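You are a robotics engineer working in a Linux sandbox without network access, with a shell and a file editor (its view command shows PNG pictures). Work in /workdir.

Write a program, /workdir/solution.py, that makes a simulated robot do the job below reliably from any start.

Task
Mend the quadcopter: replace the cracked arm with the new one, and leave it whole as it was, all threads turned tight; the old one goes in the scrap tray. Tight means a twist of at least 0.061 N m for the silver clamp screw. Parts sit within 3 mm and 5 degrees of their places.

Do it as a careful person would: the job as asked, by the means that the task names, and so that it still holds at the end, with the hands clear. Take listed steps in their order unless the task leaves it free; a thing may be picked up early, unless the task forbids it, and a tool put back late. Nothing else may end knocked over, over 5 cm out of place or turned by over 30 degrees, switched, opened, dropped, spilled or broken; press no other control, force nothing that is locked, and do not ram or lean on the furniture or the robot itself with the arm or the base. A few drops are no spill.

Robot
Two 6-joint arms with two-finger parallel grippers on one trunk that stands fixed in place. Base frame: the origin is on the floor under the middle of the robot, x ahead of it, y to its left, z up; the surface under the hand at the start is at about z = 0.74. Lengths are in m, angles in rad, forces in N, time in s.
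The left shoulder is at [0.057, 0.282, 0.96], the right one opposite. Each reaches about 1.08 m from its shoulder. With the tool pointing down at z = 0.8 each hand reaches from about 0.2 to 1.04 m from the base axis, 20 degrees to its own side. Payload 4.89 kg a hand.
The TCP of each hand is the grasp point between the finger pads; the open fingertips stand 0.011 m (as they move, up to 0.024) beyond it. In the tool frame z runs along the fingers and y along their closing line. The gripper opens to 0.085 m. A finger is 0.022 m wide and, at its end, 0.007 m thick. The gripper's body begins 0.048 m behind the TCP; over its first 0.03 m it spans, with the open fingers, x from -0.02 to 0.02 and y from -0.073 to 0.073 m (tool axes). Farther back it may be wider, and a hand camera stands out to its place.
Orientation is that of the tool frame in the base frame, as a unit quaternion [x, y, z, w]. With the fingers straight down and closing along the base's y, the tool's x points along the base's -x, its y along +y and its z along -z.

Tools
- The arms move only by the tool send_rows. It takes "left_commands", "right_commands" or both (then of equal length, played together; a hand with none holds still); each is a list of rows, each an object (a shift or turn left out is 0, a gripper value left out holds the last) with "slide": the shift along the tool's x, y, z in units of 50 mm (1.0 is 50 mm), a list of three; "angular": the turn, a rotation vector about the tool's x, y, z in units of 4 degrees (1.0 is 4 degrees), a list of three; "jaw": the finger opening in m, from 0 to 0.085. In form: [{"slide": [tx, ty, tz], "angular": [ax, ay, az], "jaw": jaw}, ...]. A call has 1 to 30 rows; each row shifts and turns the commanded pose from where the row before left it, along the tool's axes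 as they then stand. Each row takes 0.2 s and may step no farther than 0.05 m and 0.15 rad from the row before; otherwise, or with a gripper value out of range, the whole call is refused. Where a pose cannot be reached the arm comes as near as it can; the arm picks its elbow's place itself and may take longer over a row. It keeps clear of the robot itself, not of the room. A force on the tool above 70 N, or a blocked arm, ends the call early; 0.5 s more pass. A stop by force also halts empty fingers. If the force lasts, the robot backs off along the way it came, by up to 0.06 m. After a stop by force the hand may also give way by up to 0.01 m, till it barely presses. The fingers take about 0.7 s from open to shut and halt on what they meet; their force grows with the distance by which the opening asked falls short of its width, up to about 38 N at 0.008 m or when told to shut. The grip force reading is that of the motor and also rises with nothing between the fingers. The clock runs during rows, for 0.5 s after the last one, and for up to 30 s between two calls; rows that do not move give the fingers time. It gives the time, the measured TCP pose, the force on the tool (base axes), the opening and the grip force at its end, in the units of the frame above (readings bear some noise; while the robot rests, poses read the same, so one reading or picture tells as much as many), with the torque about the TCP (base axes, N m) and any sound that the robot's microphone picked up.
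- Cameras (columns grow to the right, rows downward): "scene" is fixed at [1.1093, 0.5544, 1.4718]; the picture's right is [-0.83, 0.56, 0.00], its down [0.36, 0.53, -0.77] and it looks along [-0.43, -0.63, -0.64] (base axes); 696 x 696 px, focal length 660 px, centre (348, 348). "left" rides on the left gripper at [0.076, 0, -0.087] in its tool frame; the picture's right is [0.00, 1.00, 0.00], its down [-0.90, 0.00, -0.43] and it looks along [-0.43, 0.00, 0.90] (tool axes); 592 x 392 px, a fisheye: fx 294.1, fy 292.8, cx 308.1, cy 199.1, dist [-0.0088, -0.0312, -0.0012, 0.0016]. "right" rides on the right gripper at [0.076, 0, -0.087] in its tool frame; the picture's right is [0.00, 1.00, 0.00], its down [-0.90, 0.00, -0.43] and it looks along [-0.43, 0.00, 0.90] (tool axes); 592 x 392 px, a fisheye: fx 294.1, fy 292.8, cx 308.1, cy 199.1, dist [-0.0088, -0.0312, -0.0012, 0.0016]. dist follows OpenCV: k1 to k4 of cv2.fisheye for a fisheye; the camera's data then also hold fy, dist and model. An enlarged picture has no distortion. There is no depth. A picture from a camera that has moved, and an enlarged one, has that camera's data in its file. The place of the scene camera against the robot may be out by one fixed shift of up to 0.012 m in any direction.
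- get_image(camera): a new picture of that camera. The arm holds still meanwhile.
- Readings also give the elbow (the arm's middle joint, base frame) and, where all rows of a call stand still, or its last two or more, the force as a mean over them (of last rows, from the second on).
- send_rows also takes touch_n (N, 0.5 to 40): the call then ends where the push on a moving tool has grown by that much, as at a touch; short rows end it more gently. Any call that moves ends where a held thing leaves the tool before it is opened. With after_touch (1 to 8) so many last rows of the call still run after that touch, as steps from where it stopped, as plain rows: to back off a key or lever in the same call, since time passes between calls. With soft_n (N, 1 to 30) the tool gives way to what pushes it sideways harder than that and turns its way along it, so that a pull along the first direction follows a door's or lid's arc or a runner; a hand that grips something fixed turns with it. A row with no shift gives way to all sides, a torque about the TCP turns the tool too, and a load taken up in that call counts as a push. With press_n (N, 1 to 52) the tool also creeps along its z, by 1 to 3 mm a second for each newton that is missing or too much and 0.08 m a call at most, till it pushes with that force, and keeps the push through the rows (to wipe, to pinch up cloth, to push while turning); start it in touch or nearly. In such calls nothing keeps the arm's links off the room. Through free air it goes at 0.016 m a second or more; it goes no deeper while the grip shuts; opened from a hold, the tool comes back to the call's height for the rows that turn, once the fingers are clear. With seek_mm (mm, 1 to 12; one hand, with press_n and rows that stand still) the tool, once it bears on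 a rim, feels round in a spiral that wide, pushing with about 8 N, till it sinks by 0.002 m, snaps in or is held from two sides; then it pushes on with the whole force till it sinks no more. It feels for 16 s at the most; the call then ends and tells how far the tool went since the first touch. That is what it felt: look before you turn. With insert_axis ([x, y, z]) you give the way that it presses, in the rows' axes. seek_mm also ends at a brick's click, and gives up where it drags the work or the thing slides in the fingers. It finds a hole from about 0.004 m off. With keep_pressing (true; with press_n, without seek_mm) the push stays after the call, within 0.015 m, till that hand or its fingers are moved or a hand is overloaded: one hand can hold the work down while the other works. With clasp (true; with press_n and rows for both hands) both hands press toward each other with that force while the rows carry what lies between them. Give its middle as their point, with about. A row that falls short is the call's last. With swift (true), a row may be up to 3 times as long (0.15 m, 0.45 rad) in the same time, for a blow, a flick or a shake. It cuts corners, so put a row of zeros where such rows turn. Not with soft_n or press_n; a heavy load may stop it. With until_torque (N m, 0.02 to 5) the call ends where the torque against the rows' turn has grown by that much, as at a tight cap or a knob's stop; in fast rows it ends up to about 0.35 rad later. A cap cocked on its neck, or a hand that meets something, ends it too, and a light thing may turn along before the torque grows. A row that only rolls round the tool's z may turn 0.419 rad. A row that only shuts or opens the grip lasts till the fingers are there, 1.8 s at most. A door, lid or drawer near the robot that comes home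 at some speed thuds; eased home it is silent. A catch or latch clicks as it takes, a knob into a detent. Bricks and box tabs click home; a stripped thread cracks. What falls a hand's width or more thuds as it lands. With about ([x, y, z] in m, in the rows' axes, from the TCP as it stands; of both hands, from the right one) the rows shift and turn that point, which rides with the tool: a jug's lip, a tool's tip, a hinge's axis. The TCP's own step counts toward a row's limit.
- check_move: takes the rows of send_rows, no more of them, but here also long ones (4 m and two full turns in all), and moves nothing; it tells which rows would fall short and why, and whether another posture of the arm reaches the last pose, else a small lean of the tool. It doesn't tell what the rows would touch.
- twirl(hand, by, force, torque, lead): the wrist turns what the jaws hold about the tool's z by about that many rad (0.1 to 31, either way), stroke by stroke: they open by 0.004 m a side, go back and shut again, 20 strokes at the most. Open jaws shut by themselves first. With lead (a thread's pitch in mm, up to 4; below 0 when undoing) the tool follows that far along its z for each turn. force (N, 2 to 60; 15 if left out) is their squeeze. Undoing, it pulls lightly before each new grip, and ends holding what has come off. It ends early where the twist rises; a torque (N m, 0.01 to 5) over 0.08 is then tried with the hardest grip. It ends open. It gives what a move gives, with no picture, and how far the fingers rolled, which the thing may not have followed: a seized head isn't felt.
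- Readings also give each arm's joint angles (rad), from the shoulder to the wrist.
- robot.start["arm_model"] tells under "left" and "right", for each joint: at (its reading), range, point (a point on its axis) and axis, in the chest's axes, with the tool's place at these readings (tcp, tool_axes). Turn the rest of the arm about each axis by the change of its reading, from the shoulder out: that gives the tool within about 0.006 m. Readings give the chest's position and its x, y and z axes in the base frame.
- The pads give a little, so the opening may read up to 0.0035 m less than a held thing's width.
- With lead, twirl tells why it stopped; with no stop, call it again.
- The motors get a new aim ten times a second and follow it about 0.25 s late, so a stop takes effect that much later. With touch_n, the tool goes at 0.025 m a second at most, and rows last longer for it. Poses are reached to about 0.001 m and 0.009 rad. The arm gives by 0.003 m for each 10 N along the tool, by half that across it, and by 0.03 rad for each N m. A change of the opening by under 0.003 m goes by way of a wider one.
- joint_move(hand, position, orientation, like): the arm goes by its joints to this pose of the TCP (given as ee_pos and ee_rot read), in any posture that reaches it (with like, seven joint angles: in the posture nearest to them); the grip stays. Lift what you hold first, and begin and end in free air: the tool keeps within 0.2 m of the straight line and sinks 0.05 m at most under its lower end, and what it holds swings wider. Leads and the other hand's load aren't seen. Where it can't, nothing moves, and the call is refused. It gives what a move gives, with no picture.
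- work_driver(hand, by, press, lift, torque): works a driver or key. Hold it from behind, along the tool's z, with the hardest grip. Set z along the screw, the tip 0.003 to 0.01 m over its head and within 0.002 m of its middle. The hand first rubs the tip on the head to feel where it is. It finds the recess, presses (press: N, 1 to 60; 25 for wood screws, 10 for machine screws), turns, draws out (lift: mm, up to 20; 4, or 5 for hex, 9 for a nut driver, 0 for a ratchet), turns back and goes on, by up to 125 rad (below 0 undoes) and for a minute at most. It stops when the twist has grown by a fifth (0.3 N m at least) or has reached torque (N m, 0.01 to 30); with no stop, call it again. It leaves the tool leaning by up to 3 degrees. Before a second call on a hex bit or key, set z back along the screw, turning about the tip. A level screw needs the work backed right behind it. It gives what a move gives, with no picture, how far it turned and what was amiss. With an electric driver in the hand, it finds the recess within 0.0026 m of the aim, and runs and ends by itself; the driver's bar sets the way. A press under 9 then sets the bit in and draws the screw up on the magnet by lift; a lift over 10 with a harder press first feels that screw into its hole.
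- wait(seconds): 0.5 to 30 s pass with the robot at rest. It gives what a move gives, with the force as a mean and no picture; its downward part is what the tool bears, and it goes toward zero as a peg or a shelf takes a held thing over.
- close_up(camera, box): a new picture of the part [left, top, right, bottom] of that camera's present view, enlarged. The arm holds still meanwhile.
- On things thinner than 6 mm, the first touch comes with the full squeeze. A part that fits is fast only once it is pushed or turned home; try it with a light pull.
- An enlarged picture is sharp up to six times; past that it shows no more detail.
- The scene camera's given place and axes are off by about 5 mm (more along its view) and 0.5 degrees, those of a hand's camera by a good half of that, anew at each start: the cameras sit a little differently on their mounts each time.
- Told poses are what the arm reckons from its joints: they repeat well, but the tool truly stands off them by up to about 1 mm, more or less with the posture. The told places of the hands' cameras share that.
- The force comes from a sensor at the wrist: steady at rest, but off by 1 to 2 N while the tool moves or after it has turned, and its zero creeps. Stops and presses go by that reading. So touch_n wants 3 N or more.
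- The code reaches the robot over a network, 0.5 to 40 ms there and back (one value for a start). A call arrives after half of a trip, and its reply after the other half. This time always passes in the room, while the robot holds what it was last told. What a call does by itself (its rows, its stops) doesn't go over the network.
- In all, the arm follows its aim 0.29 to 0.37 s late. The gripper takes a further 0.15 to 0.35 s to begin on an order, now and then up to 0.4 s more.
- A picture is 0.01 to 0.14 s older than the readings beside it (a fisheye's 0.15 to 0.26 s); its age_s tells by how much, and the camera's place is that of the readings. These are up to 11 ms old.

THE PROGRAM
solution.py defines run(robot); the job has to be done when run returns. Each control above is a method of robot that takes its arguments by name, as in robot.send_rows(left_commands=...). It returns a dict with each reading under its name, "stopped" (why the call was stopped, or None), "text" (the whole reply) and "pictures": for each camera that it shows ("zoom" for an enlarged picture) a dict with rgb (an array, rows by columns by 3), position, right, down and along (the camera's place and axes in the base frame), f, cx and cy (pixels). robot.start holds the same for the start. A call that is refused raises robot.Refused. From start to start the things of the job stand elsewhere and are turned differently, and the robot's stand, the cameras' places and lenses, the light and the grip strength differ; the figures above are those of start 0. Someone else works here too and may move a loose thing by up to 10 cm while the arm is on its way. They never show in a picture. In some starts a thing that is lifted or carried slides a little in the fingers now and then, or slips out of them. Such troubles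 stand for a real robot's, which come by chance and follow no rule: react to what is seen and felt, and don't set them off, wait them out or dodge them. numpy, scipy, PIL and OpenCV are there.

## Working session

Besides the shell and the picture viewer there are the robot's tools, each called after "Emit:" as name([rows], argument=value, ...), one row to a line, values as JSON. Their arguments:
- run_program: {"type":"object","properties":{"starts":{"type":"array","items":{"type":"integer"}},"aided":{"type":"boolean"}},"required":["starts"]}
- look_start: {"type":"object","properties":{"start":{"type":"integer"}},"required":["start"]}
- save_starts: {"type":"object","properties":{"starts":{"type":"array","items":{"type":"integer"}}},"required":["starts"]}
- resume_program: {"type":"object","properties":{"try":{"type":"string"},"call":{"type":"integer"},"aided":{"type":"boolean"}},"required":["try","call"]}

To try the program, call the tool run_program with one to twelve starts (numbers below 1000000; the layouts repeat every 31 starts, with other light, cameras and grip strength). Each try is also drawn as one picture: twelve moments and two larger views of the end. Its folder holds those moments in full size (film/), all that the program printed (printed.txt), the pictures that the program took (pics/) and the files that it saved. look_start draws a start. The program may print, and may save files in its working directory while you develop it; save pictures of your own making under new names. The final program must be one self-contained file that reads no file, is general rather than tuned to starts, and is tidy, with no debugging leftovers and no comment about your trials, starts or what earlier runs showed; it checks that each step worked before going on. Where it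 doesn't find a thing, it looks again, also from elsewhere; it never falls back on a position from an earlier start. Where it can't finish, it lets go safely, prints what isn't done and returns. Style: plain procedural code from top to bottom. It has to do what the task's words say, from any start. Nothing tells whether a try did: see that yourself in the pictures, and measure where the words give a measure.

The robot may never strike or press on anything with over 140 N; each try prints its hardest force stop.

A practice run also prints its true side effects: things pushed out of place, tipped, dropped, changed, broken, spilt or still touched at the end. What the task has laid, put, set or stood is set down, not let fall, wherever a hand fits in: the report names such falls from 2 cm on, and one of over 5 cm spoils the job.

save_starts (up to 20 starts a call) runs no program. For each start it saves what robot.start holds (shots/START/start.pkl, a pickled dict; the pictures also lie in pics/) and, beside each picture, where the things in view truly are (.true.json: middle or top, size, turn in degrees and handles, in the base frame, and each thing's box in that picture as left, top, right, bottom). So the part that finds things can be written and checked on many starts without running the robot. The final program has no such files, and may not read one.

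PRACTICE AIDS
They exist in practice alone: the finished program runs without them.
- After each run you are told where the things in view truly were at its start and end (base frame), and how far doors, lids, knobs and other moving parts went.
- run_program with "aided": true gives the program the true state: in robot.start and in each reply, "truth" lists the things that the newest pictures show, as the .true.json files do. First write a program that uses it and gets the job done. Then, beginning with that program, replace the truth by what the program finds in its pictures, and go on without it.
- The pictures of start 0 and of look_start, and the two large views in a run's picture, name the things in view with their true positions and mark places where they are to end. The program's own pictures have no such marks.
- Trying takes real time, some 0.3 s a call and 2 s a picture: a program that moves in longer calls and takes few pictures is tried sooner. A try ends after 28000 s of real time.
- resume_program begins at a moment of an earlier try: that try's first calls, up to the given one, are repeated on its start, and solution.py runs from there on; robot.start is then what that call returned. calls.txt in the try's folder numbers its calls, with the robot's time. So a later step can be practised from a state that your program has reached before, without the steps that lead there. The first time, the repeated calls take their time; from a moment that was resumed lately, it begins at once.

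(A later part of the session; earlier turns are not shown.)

View /workdir/dev/t.png

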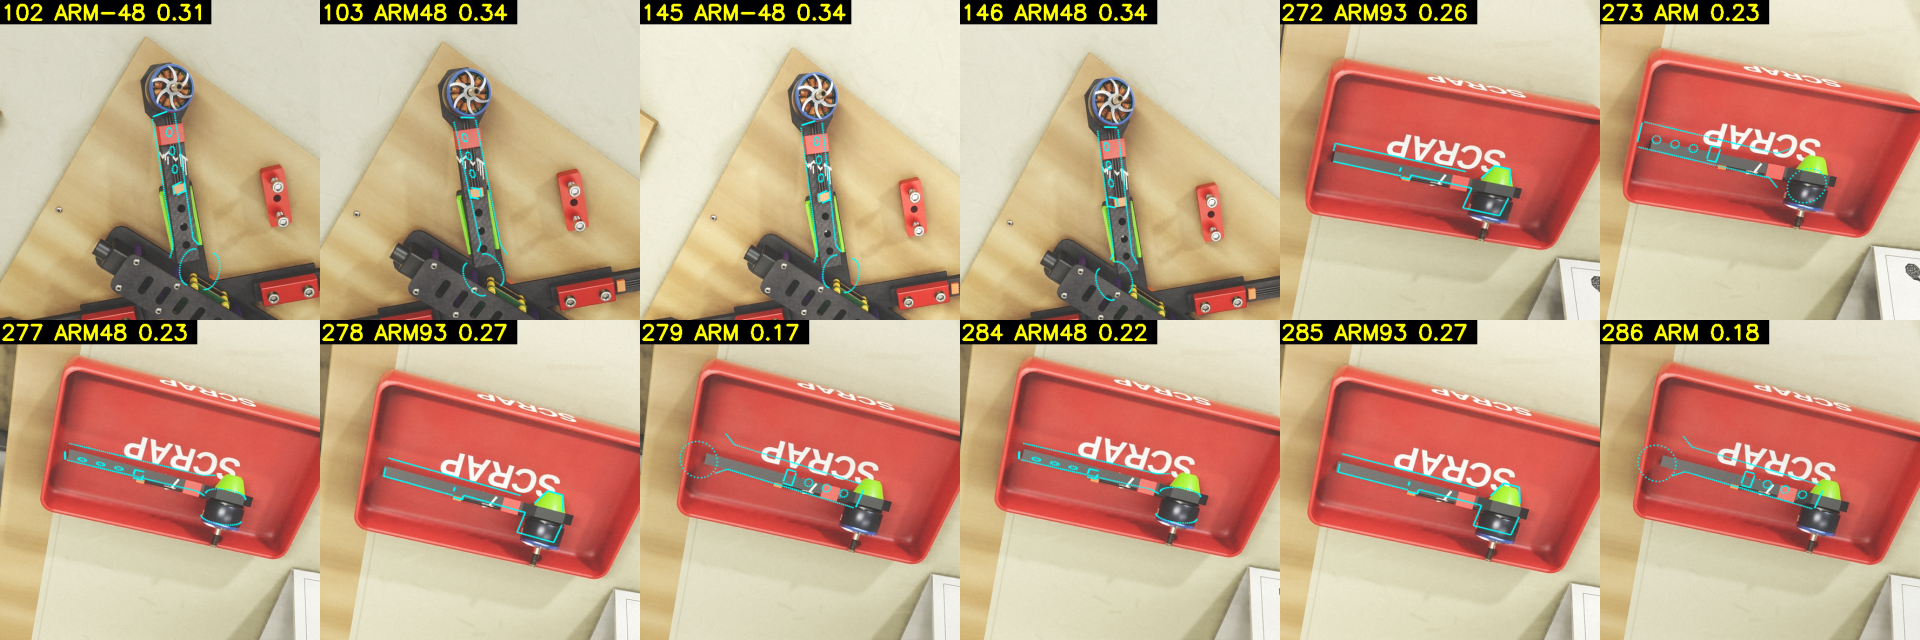

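```bash
cd /workdir; ls; ls dev src; wc -l src/*.py; cat dev/build.sh; cat src/a_vision.py
```

```text
dev
pics
runs
shots
solution.py
src
src_v1
start0
dev:
base.py
build.sh
coarse.pkl
drops.py
ed.py
ev.sh
exp1.py
exp2.py
exp3.py
exp4.py
hook.py
ov0.png
ov1.png
ov2.png
ov3.png
ov4.png
ov5.png
overview.py
rep.py
t.png
t2.png
t_cl.py
t_col.py
t_dim.py
t_drop.py
t_fit.py
t_fp.py
t_map.py
t_ref.py
t_scene.py
t_side.py
t_top.py
t_way.py
tile.py
tq.py
u.py
v0.py

src:
a_vision.py
b_motion.py
c_job.py
final.py
  329 src/a_vision.py
  232 src/b_motion.py
  544 src/c_job.py
 1105 src/final.py
 2210 total
#!/bin/sh
cd /workdir; cat src/a_vision.py src/b_motion.py src/c_job.py > src/final.py
if [ "$1" = final ]; then cp src/final.py solution.py; else cat src/final.py dev/hook.py > solution.py; fi
python -m pyflakes src/final.py 2>/dev/null; python -c "import ast;ast.parse(open('solution.py').read())"; wc -l src/final.py; awk 'length>120' src/final.py
"""Replaces the cracked arm of a quadcopter with one hand.

The fingers undo the two clamp screws, set the clamp aside with the screws in it, lay the cracked
arm in the tray, seat the new arm, put the clamp back and turn the screws tight.

Poses are 4 x 4 matrices in the base frame. Seat, arms and clamp share one frame when assembled:
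its origin is on top of the arm's plate at the middle hole, x runs out to the motor and z is up.
"""
from types import SimpleNamespace

import cv2
import numpy as np
from scipy.optimize import least_squares
from scipy.spatial.transform import Rotation

MM = 0.001
UP = np.array([0.0, 0.0, 1.0])


# ---------------------------------------------------------------- poses

def shift(x=0.0, y=0.0, z=0.0):
    pose = np.eye(4)
    pose[:3, 3] = x, y, z
    return pose


def turn(x=0.0, y=0.0, z=0.0):
    pose = np.eye(4)
    pose[:3, :3] = Rotation.from_rotvec([x, y, z]).as_matrix()
    return pose


def nudge(pose, step):
    return pose @ shift(*step[:3]) @ turn(*step[3:])


def carry(pose, points):
    return points @ pose[:3, :3].T + pose[:3, 3]


def between(first, second):
    return np.linalg.inv(first) @ second


def rotvec(pose):
    return Rotation.from_matrix(pose[:3, :3]).as_rotvec()


def distance(first, second):
    return np.linalg.norm(first[:3, 3] - second[:3, 3])


# ---------------------------------------------------------------- shapes, in mm

ANY, DARK, GREEN, ORANGE, RED = (0, 0, 0), (-0.7, -0.3, 0), (-0.7, 1, -0.3), (1, 0, -0.6), (1, -1, 0)


def edges(corners, z, tint, depth=0, gap=1.5):
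    """Edge points along a line and its mirror image: place, outward normal, up, the side's depth, colour."""
    rows = []
    for a, b in zip(np.array(corners[:-1], float), np.array(corners[1:], float)):
        length = np.linalg.norm(b - a)
        count = int(np.ceil(length / gap))
        nx, ny = (a[1] - b[1]) / length, (b[0] - a[0]) / length
        for x, y in a + np.outer((np.arange(count) + 0.5) / count, b - a):
            rows += [[x * MM, s * y * MM, z * MM, nx, s * ny, 0, *UP, depth * MM, *tint] for s in (1, -1)]
    return np.array(rows)


def ring(x, z, radius, count=24, tint=ANY, depth=0):
    angles = np.arange(count) * 2 * np.pi / count
    return np.array([[(x + radius * c) * MM, radius * s * MM, z * MM, c, s, 0, *UP, depth * MM, *tint]
                     for c, s in zip(np.cos(angles), np.sin(angles))])


def placed(pose, shape):
    return np.c_[carry(pose, shape[:, :3]), shape[:, 3:6] @ pose[:3, :3].T, shape[:, 6:9] @ pose[:3, :3].T,
                 shape[:, 9:]]


def spots(xs, ys, z):
    """A grid of points and its mirror image."""
    return np.array([[x, s * y, z] for x in xs for y in ys for s in (1, -1)]) * MM


def four_times(points):
    hub = shift(-69 * MM)
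    return np.vstack([carry(hub @ turn(z=k * np.pi / 2) @ np.linalg.inv(hub), points) for k in range(4)])


SCREWS = (13, -13)
HEADS = {x: ring(x, 15.45, 4, 32) for x in SCREWS}
RAILS = np.vstack([edges([(-20, 11.6), (20, 11.6)], 2.8, GREEN, 10),
                   edges([(-21.05, 9.4), (-21.05, 11.2)], 2.8, GREEN, 8.8, 0.25),
                   edges([(21.05, 11.2), (21.05, 9.8)], 2.8, GREEN, 10, 0.2)])
CLAMP = np.vstack([edges([(-18, 8.1), (18, 8.1)], 11, RED), ring(0, 11, 2.75)]
                  + [edges(end, 11, tint, depth, 1) for end in ([(-21, 0), (-21, 5)], [(21, 5), (21, 0)])
                     for tint, depth in ((ANY, 0), (RED, 11))])
SCREWED_CLAMP = np.vstack([CLAMP, RAILS, *HEADS.values()])
ROOT = np.vstack([edges([(-25.1, 0), (-25.1, 7)], 0, DARK, 6, 0.7), edges([(-24, 8), (26, 8)], 0, DARK, 6)])
NECK = edges([(26, 8), (70, 8), (77.7, 13.6)], 0, DARK, 6)
PLUG = edges([(24, 0), (24, 4.7), (30.3, 4.7), (30.3, 0)], 2.7, ORANGE, 2.7, 0.8)
MOTOR = ring(90, 18, 14, 48, DARK, 16)
FOOT = np.vstack([ring(90, -6.5, 10.5, 32, GREEN), ring(90, -17.5, 5.5, 16, GREEN, 0.5)])
PROFILE = placed(turn(x=np.pi / 2), np.vstack([
    edges([(70, -6), (-25, -6), (-25, 0), (23, 0)], 8, DARK, 16, 1),
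    edges([(24, 0), (24, 2.7), (30.3, 2.7), (30.3, 0)], 4.7, ORANGE, 9.4, 0.4),
    edges([(31, 1.6), (76, 1.6), (76, 18), (104, 18), (104, 3)], 0, DARK, 0, 1),
    edges([(100.5, -7), (95.5, -18), (84.5, -18), (79.5, -7)], 0, GREEN, 0, 0.5)])[::2])
ARM_ROOT = np.vstack([ROOT, PLUG] + [ring(x, 0, 2.8, 12) for x in (-13, 0, 13)])
ARM = np.vstack([ARM_ROOT, NECK, ring(90, 18.7, 12.3, 32)])
TRAY = np.vstack([edges(side, 30, RED, 30, 4)
                  for side in ([(-92, 0), (-92, 40)], [(-82, 50), (82, 50)], [(92, 40), (92, 0)])])

# Colour patterns: (colour, whether it shows there, points). The first entry seeds the search.
QUAD_LOOK = [("red", True, spots([60, 65], [0, 4], 2)),
             ("red", True, four_times(spots([-19, -6, 6, 19], [5], 11))),
             ("dark", True, four_times(spots([-40, -30, 36], [4], 0))),
             ("dark", False, four_times(spots([20, 40, 60], [24], -18)))]
CLAMP_LOOK = [("red", True, spots([-6, 0, 6], [5], 9)),
              ("red", True, spots([-18, 18], [2, 5], 9))]
CLAMP_LOOK += [("red", False, points[side::2]) for side in (0, 1) for points in (
    spots([-15, 0, 15], [15, 22], 8), carry(turn(z=np.pi / 2), spots([-5, 0, 5], [28, 35], 8)))]
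TRAY_LOOK = [("red", True, spots(range(-84, 85, 21), [20, 32, 44], 25)),
             ("red", False, np.vstack([spots(range(-80, 81, 40), [58, 70], 25),
                                       spots([-116, -102, 102, 116], [10, 35], 25)]))]

SEAT_HEIGHT = 24 * MM
BOARD_HEIGHT = 6 * MM


def way(look, shape, resting, angle=0.0, **play):
    """A way for a thing to lie: its colours, its outline, its pose over the table and the play in that."""
    return SimpleNamespace(look=look, shape=shape, resting=resting, angle=angle, play=play)


def arm_rolled(angle):
    return shift(z=-3 * MM) @ turn(x=angle) @ shift(z=3 * MM)


def arm_way(band, degrees):
    """An arm rolled about its length, in a frame that is not. The band is its colour where the cracked one has tape."""
    plug, foot = ("orange", spots([26, 28], [0, 2], 2.7)), ("green", spots([87, 93], [0, 3], -13))
    mark, shape = {0: (plug, ARM), 48: (plug, np.vstack([ARM_ROOT, NECK, MOTOR])), 93: (foot, PROFILE)}.get(
        abs(degrees), (foot, np.vstack([ROOT, NECK, FOOT])))
    body = [mark, ("dark", np.vstack([spots([73], [0, 5], -3), spots([78, 102], [5, 11], -3)])),
            (band, spots([60, 65], [4], -3)),
            ("dark", spots([-21, -7, 7, 20], [0, 5], -3)), ("dark", spots([35, 43, 52], [5], -3))]
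    beside = np.vstack([spots([10, 30, 40, 50, 60], [15], -3), spots([115], [0, 8], -3)])
    angle = np.radians(degrees)
    look = [(colour, True, carry(arm_rolled(angle), points)) for colour, points in body] + [("dark", False, beside)]
    play = {} if shape is PROFILE else {"rise": 0.006, "pitch": 0.06, "roll": 0.02}
    return way(look, placed(arm_rolled(angle), shape), shift(z=13 * MM) @ turn(y=-0.05), angle, **play)


ROLLS = (0, 48, -48, 93, -93, 140, -140, 180)
WAYS = {"quadcopter": [way(QUAD_LOOK, SCREWED_CLAMP, shift(z=SEAT_HEIGHT), rise=0.002)],
        "clamp": [way(CLAMP_LOOK, CLAMP, shift(z=z), rise=0.004) for z in (BOARD_HEIGHT, SEAT_HEIGHT)],
        "scrap tray": [way(TRAY_LOOK, TRAY, np.eye(4))],
        "cracked arm": [arm_way("red", degrees) for degrees in ROLLS],
        "new arm": [arm_way("dark", degrees) for degrees in ROLLS]}


# ---------------------------------------------------------------- seeing

def develop(picture, mount=None):
    """Adds the camera's pose, corrected by its mount, and the logarithm of the colours."""
    pose = shift(*picture["position"])
    pose[:3, :3] = np.transpose([picture["right"], picture["down"], picture["along"]])
    smooth = cv2.GaussianBlur(np.asarray(picture["rgb"], np.float32), (0, 0), 0.7)
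    return dict(picture, pose=pose if mount is None else pose @ mount, smooth=smooth, log=np.log(smooth + 25))


def project(picture, points):
    x, y, z = np.moveaxis(carry(np.linalg.inv(picture["pose"]), points), -1, 0)
    if picture.get("model") == "fisheye":
        radius = np.hypot(x, y) + 1e-9
        angle = np.minimum(np.arctan2(radius, z), 1.5)
        scale = angle * np.polyval([*picture["dist"][::-1], 1], angle ** 2) / radius
    else:
        scale = 1 / np.maximum(z, 1e-3)
    return np.stack([picture["cx"] + picture["f"] * scale * x,
                     picture["cy"] + picture.get("fy", picture["f"]) * scale * y], -1) - 0.5


def sample(image, pixels, border=cv2.BORDER_CONSTANT):
    return cv2.remap(image, pixels.astype(np.float32), None, cv2.INTER_LINEAR, borderMode=border)


def ramp(values, low, high):
    return np.clip((values - low) / (high - low), 0, 1)


def colour_maps(picture):
    r, g, b = np.moveaxis(picture["smooth"], -1, 0)
    warm = (r - g) / (r + 15)
    light = np.percentile(r, 80)
    return {"red": ramp(warm, 0.1, 0.3) * ramp((g - b) / (np.abs(r - b) + 5), 0.3, 0.18),
            "orange": ramp(warm, 0.12, 0.28) * ramp((g - b) / (np.abs(r - b) + 5), 0.05, 0.15) * ramp(r, 70, 120),
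            "green": ramp((g - np.maximum(r, b)) / (g + 15), 0.04, 0.14) * ramp((g - b) / (g + 15), 0.15, 0.3),
            "wood": ramp((r - b) / (r + 15), 0.25, 0.35),
            "dark": ramp(np.maximum(r, g) / light, 0.75, 0.5) * ramp((r - b) / (r + 15), 0.4, 0.25)}


def coverage(picture, colour, points):
    """The share of the points that show a colour; there may be many sets of them."""
    if "maps" not in picture:
        picture["maps"] = colour_maps(picture)
    pixels = project(picture, points)
    return sample(picture["maps"][colour], pixels.reshape(-1, *pixels.shape[-2:])).mean(1).reshape(points.shape[:-2])


def likeness(picture, look, pose):
    shares = [(coverage(picture, colour, carry(pose, points)), shows) for colour, shows, points in look]
    return np.prod([share if shows else 1 - share for share, shows in shares])


def search(picture, look, resting, around, radius, avoid):
    """Finds a colour pattern at any heading near a place, but not where its first colour is known to be."""
    look = [(colour, shows, carry(resting, points)) for colour, shows, points in look]
    key_colour, _, key_points = look[0]
    middle = key_points.mean(0)
    step = np.clip(np.ptp(key_points[:, 0]) / 30, 2 * MM, 5 * MM)
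    line = np.arange(-radius, radius, step)
    grid = np.stack(np.meshgrid(around[0] + line, around[1] + line, [middle[2]]), -1)
    seeds = np.array([coverage(picture, key_colour, row) for row in grid]) > 0.35
    width = 2 * int(np.linalg.norm(key_points - middle, axis=1).min() / step) + 1
    seeds = grid[cv2.dilate(seeds.astype(np.uint8), np.ones((width, width), np.uint8)) > 0]
    for place in avoid.get(key_colour, ()):
        seeds = seeds[np.linalg.norm(seeds[:, 0, :2] - place[:2], axis=1) > 0.025]
    best, best_score = None, 0.05
    for yaw in np.radians(np.arange(0, 360, 4)):
        places, scores = seeds[::len(seeds) // 30000 + 1], 1.0
        for colour, shows, points in look[1:] + look[:1]:
            if len(places):
                share = coverage(picture, colour, places + carry(turn(z=yaw), points - middle))
                scores = scores * (share if shows else 1 - share)
                places, scores = places[scores > best_score], scores[scores > best_score]
        if len(places):
            best_score = scores.max()
            best = shift(*places[scores.argmax(), 0]) @ turn(z=yaw) @ shift(*-middle) @ resting
    return best


def outline(picture, shape, pose):
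    """A shape's edge points as this camera sees them, their normals in the picture and pixels per metre."""
    eye = between(pose, picture["pose"])[:3, 3]
    tops, sideways, up, depth = np.split(shape[:, :10], [3, 6, 9], 1)
    low = (np.sum((eye - tops) * sideways, 1) * np.sum((eye - tops) * up, 1) > 0)[:, None]
    points = tops - low * depth * up
    pixels, along, out = (project(picture, carry(pose, points + 1e-4 * step))
                          for step in (0, np.cross(up, sideways), sideways + np.sign(depth) * (1 - 2 * low) * up))
    normals = (along - pixels)[:, ::-1] * [1, -1]
    normals *= np.sign(np.sum(normals * (out - pixels), 1))[:, None]
    normals /= np.linalg.norm(normals, axis=1)[:, None] + 1e-12
    return points, normals, picture["f"] / np.linalg.norm(eye - points.mean(0))


def contrast(picture, pixels, across, tints):
    step = (sample(picture["log"], pixels - across, cv2.BORDER_REPLICATE)
            - sample(picture["log"], pixels + across, cv2.BORDER_REPLICATE))
    inside = np.all((pixels > 0) & (pixels < picture["log"].shape[1::-1]), -1)
    return inside * np.where(tints.any(1), np.maximum(np.sum(step * tints, -1), 0), np.sqrt(np.mean(step ** 2, -1)))


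def scan(picture, shape, pose, reach, swing):
    """Slides and turns a shape in its own plane to where its outline best lies on edges."""
    step = max(reach / 10, 0.3 * MM)
    line = np.arange(-reach, reach + step / 2, step)
    slides = np.stack(np.meshgrid(line, line, [0.0]), -1).reshape(-1, 3)
    middle = shape[:, :3].mean(0)
    count = int(swing * np.abs(shape[:, 0] - middle[0]).max() / step / 1.5 + 0.5)
    best, best_score = pose, 0.0
    for yaw in np.arange(-count, count + 1) * swing / max(count, 1):
        turned = pose @ shift(*middle) @ turn(z=yaw) @ shift(*-middle)
        points, normals, scale = outline(picture, shape, turned)
        pixels = project(picture, carry(turned, slides[:, None] + points))
        strength = contrast(picture, pixels, normals * max(1.2, 0.8 * step * scale), shape[:, 10:])
        scores = np.mean(strength / (strength + 0.25), 1)
        if scores.max() > best_score:
            best, best_score = turned @ shift(*slides[scores.argmax()]), scores.max()
    return best


def match(picture, shape, pose, reach):
    """Pairs a shape's points with the nearest strong edges of a picture."""
    points, normals, scale = outline(picture, shape, pose)
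    offsets = np.linspace(-1, 1, 41)
    pixels = project(picture, carry(pose, points)) + offsets[:, None, None] * max(reach * scale, 2.5) * normals
    strength = contrast(picture, pixels, 1.2 * normals, shape[:, 10:])
    peaks = np.zeros_like(strength)
    peaks[1:-1] = strength[1:-1] * (strength[1:-1] >= np.maximum(strength[2:], strength[:-2]))
    pick = np.argmax(peaks * np.exp(-offsets ** 2)[:, None], 0), np.arange(len(points))
    found = peaks[pick] > 0.07
    return points[found], pixels[pick][found], normals[found] / max(0.4, 0.08 * MM * scale)


def misfit(picture, pairs, pose):
    points, pixels, weighted_normals = pairs
    return np.sum((project(picture, carry(pose, points)) - pixels) * weighted_normals, 1)


def softened(errors):
    return np.sign(errors) * np.sqrt(np.log1p(errors ** 2)) / 3


def settle(pictures, pairs, start, guess, play):
    """The pose that best explains paired edges, kept within its play of the guess."""
    def errors(step):
        pose = nudge(start, step * play)
        away = between(guess, pose)
        return np.concatenate([softened(misfit(picture, found, pose)) for picture, found in zip(pictures, pairs)]
                              + [np.r_[away[:3, 3], rotvec(away)] / play])
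    return nudge(start, least_squares(errors, np.zeros(6), max_nfev=25).x * play)


def fit(picture, shape, guess, reach, swing, rise=0.05 * MM, pitch=0.001, roll=0.001):
    """Fits a shape to a picture. Gives its pose and the share of its outline that was seen."""
    pose = scan(picture, shape, guess, reach, swing)
    play = np.array([0.05, 0.05, rise, roll, pitch, 1.0 if swing else 0.001])
    for near in (max(reach / 4, 0.8 * MM), max(reach / 8, 0.5 * MM), 0.4 * MM):
        pairs = match(picture, shape, pose, near)
        pose = settle([picture], [pairs], pose, guess, play)
    return pose, np.sum(np.abs(misfit(picture, pairs, pose)) < 2.5) / len(shape)


def best_fit(picture, shape, guesses, reach, swing, **play):
    return max((fit(picture, shape, guess, reach, swing, **play) for guess in guesses), key=lambda found: found[1])
```

```bash
cd /workdir; cat src/b_motion.py
```

```text
# ---------------------------------------------------------------- moving
# A hand's pose has its origin at the TCP, z up the fingers and x pointing away from its camera.

TOOL = np.diag([-1.0, 1.0, -1.0, 1.0])
FINGERTIP = 24 * MM
WRIST_LIMIT = 3.0
CLEAR_HEIGHT = 0.125
SURVEY_HEIGHT = 0.33
REST = [{"slide": [0, 0, 0]}] * 2


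def reading(bot, name):
    return np.array(bot.now[f"{bot.hand}_{name}"])


def hand_pose(bot):
    return shift(*reading(bot, "ee_pos")) @ turn(*Rotation.from_quat(reading(bot, "ee_rot")).as_rotvec()) @ TOOL


def posture(hand, pose):
    """How far the wrist is rolled at a pose of the hand, the reach to spare and the elbow's axis."""
    side = 1 if hand == "left" else -1
    wrist = pose[:3, 3] + 0.242 * pose[:3, 2] - [0.06, 0.42 * side, 0.96]
    bearing = np.arctan2(wrist[1], wrist[0]) + side * np.arcsin(min(1, 0.1333 / np.hypot(*wrist[:2])))
    axis = np.array([-np.sin(bearing), np.cos(bearing), 0])
    ahead = np.cross(axis, pose[:3, 2])
    span = np.linalg.norm(wrist - 0.0997 * ahead / np.linalg.norm(ahead) + side * 0.1333 * axis)
    return np.arctan2(axis @ pose[:3, 0], axis @ pose[:3, 1]), 0.8172 - span, axis


def wrist_roll(bot, pose):
    return posture(bot.hand, pose)[0]


def rolled_to(bot, pose, angle):
    return pose @ turn(z=angle - wrist_roll(bot, pose))


def reachable(bot, pose, pivot=None):
    """The pose, leaned about a point and rolled as little as the arm needs."""
    pivot = carry(pose, -FINGERTIP * UP) if pivot is None else pivot
    for _ in range(45):
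        _, spare, axis = posture(bot.hand, pose)
        if spare > 0.012:
            break
        pose = shift(*pivot) @ turn(*-np.radians(1) * axis) @ shift(*-pivot) @ pose
    return rolled_to(bot, pose, np.clip(wrist_roll(bot, pose), -WRIST_LIMIT, WRIST_LIMIT))


def roll_rows(angle, pace=0.41):
    count = int(np.ceil(abs(angle) / pace))
    return [{"angular": [0, 0, float(-angle / count / np.radians(4))]} for _ in range(count)]


def line_rows(start, goal, step=0.045):
    change = between(start, goal)
    angle = rotvec(change)
    count = int(np.ceil(max(1, np.linalg.norm(change[:3, 3]) / step, np.linalg.norm(angle) / 0.14)))
    return [{"slide": (carry(TOOL @ turn(*-angle * i / count), change[:3, 3]) / count / 0.05).tolist(),
             "angular": (carry(TOOL, angle) / count / np.radians(4)).tolist()} for i in range(count)]


def send(bot, rows, **options):
    """Plays rows. Tells whether they ended at a touch or a twist, and notes where a held thing was lost."""
    for first in range(0, len(rows), 30):
        bot.now = bot.robot.send_rows(**{f"{bot.hand}_commands": rows[first:first + 30]}, **options)
        why = bot.now["stopped"]
        if why and "left the tool" in why:
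            bot.near = hand_pose(bot)
            break
        if why and "asked" in why:
            return True
        if why:
            raise RuntimeError(f"the hand met something ({why})")
    return False


def move(bot, *goals, step=0.045, jaw=None, **options):
    rows, start = [], hand_pose(bot)
    for goal in goals:
        roll = wrist_roll(bot, goal) - wrist_roll(bot, start)
        if abs(roll) > 0.3:
            rows += roll_rows(roll)
            start = start @ turn(z=roll)
        rows += line_rows(start, goal, step)
        start = goal
    if jaw is not None:
        rows[0]["jaw"] = jaw
    touched = send(bot, rows + REST, **options)
    if bot.now["stopped"] and not touched:
        return move(bot, *goals, step=step, jaw=jaw, **options)
    return touched


def raised(pose, by):
    return shift(z=by) @ pose


def at_height(pose, height):
    return raised(pose, height - pose[2, 3])


def travel(bot, goal, jaw=None):
    """Moves to a pose over the top of the things on the table."""
    clear = bot.table + CLEAR_HEIGHT
    tops = [reachable(bot, at_height(pose, clear)) for pose in (hand_pose(bot), goal) if pose[2, 3] < clear]
    return move(bot, *tops, goal, jaw=jaw)


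def arrive(bot, goal, step=0.02, jaw=None):
    """Moves straight to a pose and makes up for what the arm falls short."""
    for _ in range(3):
        move(bot, goal, step=step, jaw=jaw)
        if distance(hand_pose(bot), goal) < 0.35 * MM:
            break


def lower(bot, goal, force=3):
    """Goes gently toward a pose. Tells whether it touched on the way."""
    return move(bot, goal, step=2.5 * MM, touch_n=force)


def rise(bot, by, step=0.015):
    return move(bot, reachable(bot, raised(hand_pose(bot), by)), step=step)


def set_jaw(bot, opening):
    send(bot, [{"jaw": opening}])


def holds(bot):
    return reading(bot, "finger_force") > 5 and reading(bot, "width") > 2 * MM


def grips(bot, width):
    return holds(bot) and abs(reading(bot, "width") - width) < 2 * MM


def lifts_freely(bot, by, pull):
    """Lifts what is held a little, and puts it back if the quadcopter hangs on it with that pull."""
    send(bot, 2 * REST)
    start, before = hand_pose(bot), reading(bot, "ft_force")[2]
    send(bot, line_rows(start, raised(start, by), 2 * MM) + 3 * REST)
    if before - reading(bot, "ft_force")[2] < pull:
        return True
    move(bot, start, step=2 * MM)
    return False


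# ---------------------------------------------------------------- looking

def snap(bot):
    """The hand camera's whole picture."""
    bot.lens = develop(bot.robot.get_image(camera=bot.hand)["pictures"][bot.hand], bot.mount)
    bot.camera = between(hand_pose(bot), bot.lens["pose"])
    return bot.lens


def zoom(bot, pose, shape, margin=0.015):
    """An enlarged picture from the hand camera of where a shape is expected."""
    low, high = shape[:, :3].min(0), shape[:, :3].max(0)
    middle = carry(pose, (low + high) / 2)
    lens = dict(bot.lens, pose=hand_pose(bot) @ bot.camera)
    limits = np.array(lens["log"].shape[1::-1])
    half = lens["f"] * (np.linalg.norm(high - low) / 2 + margin) / np.linalg.norm(middle - lens["pose"][:3, 3])
    half = int(np.clip(half, 48, limits.min() // 2))
    x, y = np.clip(project(lens, middle), half, limits - half).astype(int).tolist()
    reply = bot.robot.close_up(camera=bot.hand, box=[x - half, y - half, x + half, y + half])
    return develop(reply["pictures"]["zoom"], bot.mount)


def measure(bot, shape, guess, reach, swing, **play):
    return fit(zoom(bot, guess, shape, reach + 0.006), shape, guess, reach, swing, **play)


def survey(bot, place):
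    """Takes a picture from high over a place on the table."""
    spot = np.array([place[0], place[1], bot.table])
    travel(bot, reachable(bot, rolled_to(bot, shift(*spot + SURVEY_HEIGHT * UP), 0), spot))
    return snap(bot)


def known_colours(seat):
    """Where the quadcopter itself shows the colours that loose parts are known by."""
    others = carry(seat, four_times(spots(range(-50, 101, 15), [5], 0))[22:])
    return {"red": others, "orange": others, "green": np.vstack([others, carry(seat, spots([-20, -5, 10], [5], 0))])}


def sightings(bot, picture, ways, around, radius):
    """The poses and ways in which a thing may lie in a picture, the likeliest first."""
    avoid = {} if bot.seat is None else known_colours(bot.seat)
    found = [(search(picture, lie.look, raised(lie.resting, bot.table), around, radius, avoid), lie) for lie in ways]
    return sorted((pair for pair in found if pair[0] is not None),
                  key=lambda pair: -likeness(picture, pair[1].look, pair[0]))


def likely_places(bot, ways, near):
    """Where to look for a thing: where it was, where the scene camera sees it, then all over the table."""
    if near is not None:
        yield near[:3, 3]
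    for places in ([(0.5, 0.25), (0.5, 0.0)], [(0.5, -0.25), (0.75, -0.25)], [(0.8, 0.0), (0.8, 0.25)]):
        scene = develop(bot.robot.get_image(camera="scene")["pictures"]["scene"])
        yield from [pose[:3, 3] for pose, _ in sightings(bot, scene, ways, (0.65, 0.0), 0.55)[:1]]
        yield from places


def locate(bot, name, near=None):
    """Finds a thing by its colours from high up, and makes sure of it by its outline. Gives its pose and way."""
    best, best_score = None, 0.05
    for place in likely_places(bot, WAYS[name], near):
        seen = sightings(bot, survey(bot, place), WAYS[name], place, 0.3)
        if seen and np.linalg.norm(seen[0][0][:2, 3] - place[:2]) > 0.07:
            place = seen[0][0][:3, 3]
            seen = sightings(bot, survey(bot, place), WAYS[name], place, 0.2)
        for guess, lie in seen[:3]:
            if likeness(bot.lens, lie.look, guess) < best_score:
                break
            picture = zoom(bot, guess, lie.shape, 0.035)
            middle = lie.look[0][2].mean(0)
            for yaw in (0, np.pi):
                start = guess @ shift(*middle) @ turn(z=yaw) @ shift(*-middle)
                pose, share = fit(picture, lie.shape, start, 0.012, 0.15, **lie.play)
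                score = share * likeness(bot.lens, lie.look, pose)
                if score > best_score:
                    best, best_score = (pose, lie), score
        if best_score > 0.2:
            break
    if best is None:
        raise RuntimeError(f"the {name} was not found")
    return best
```

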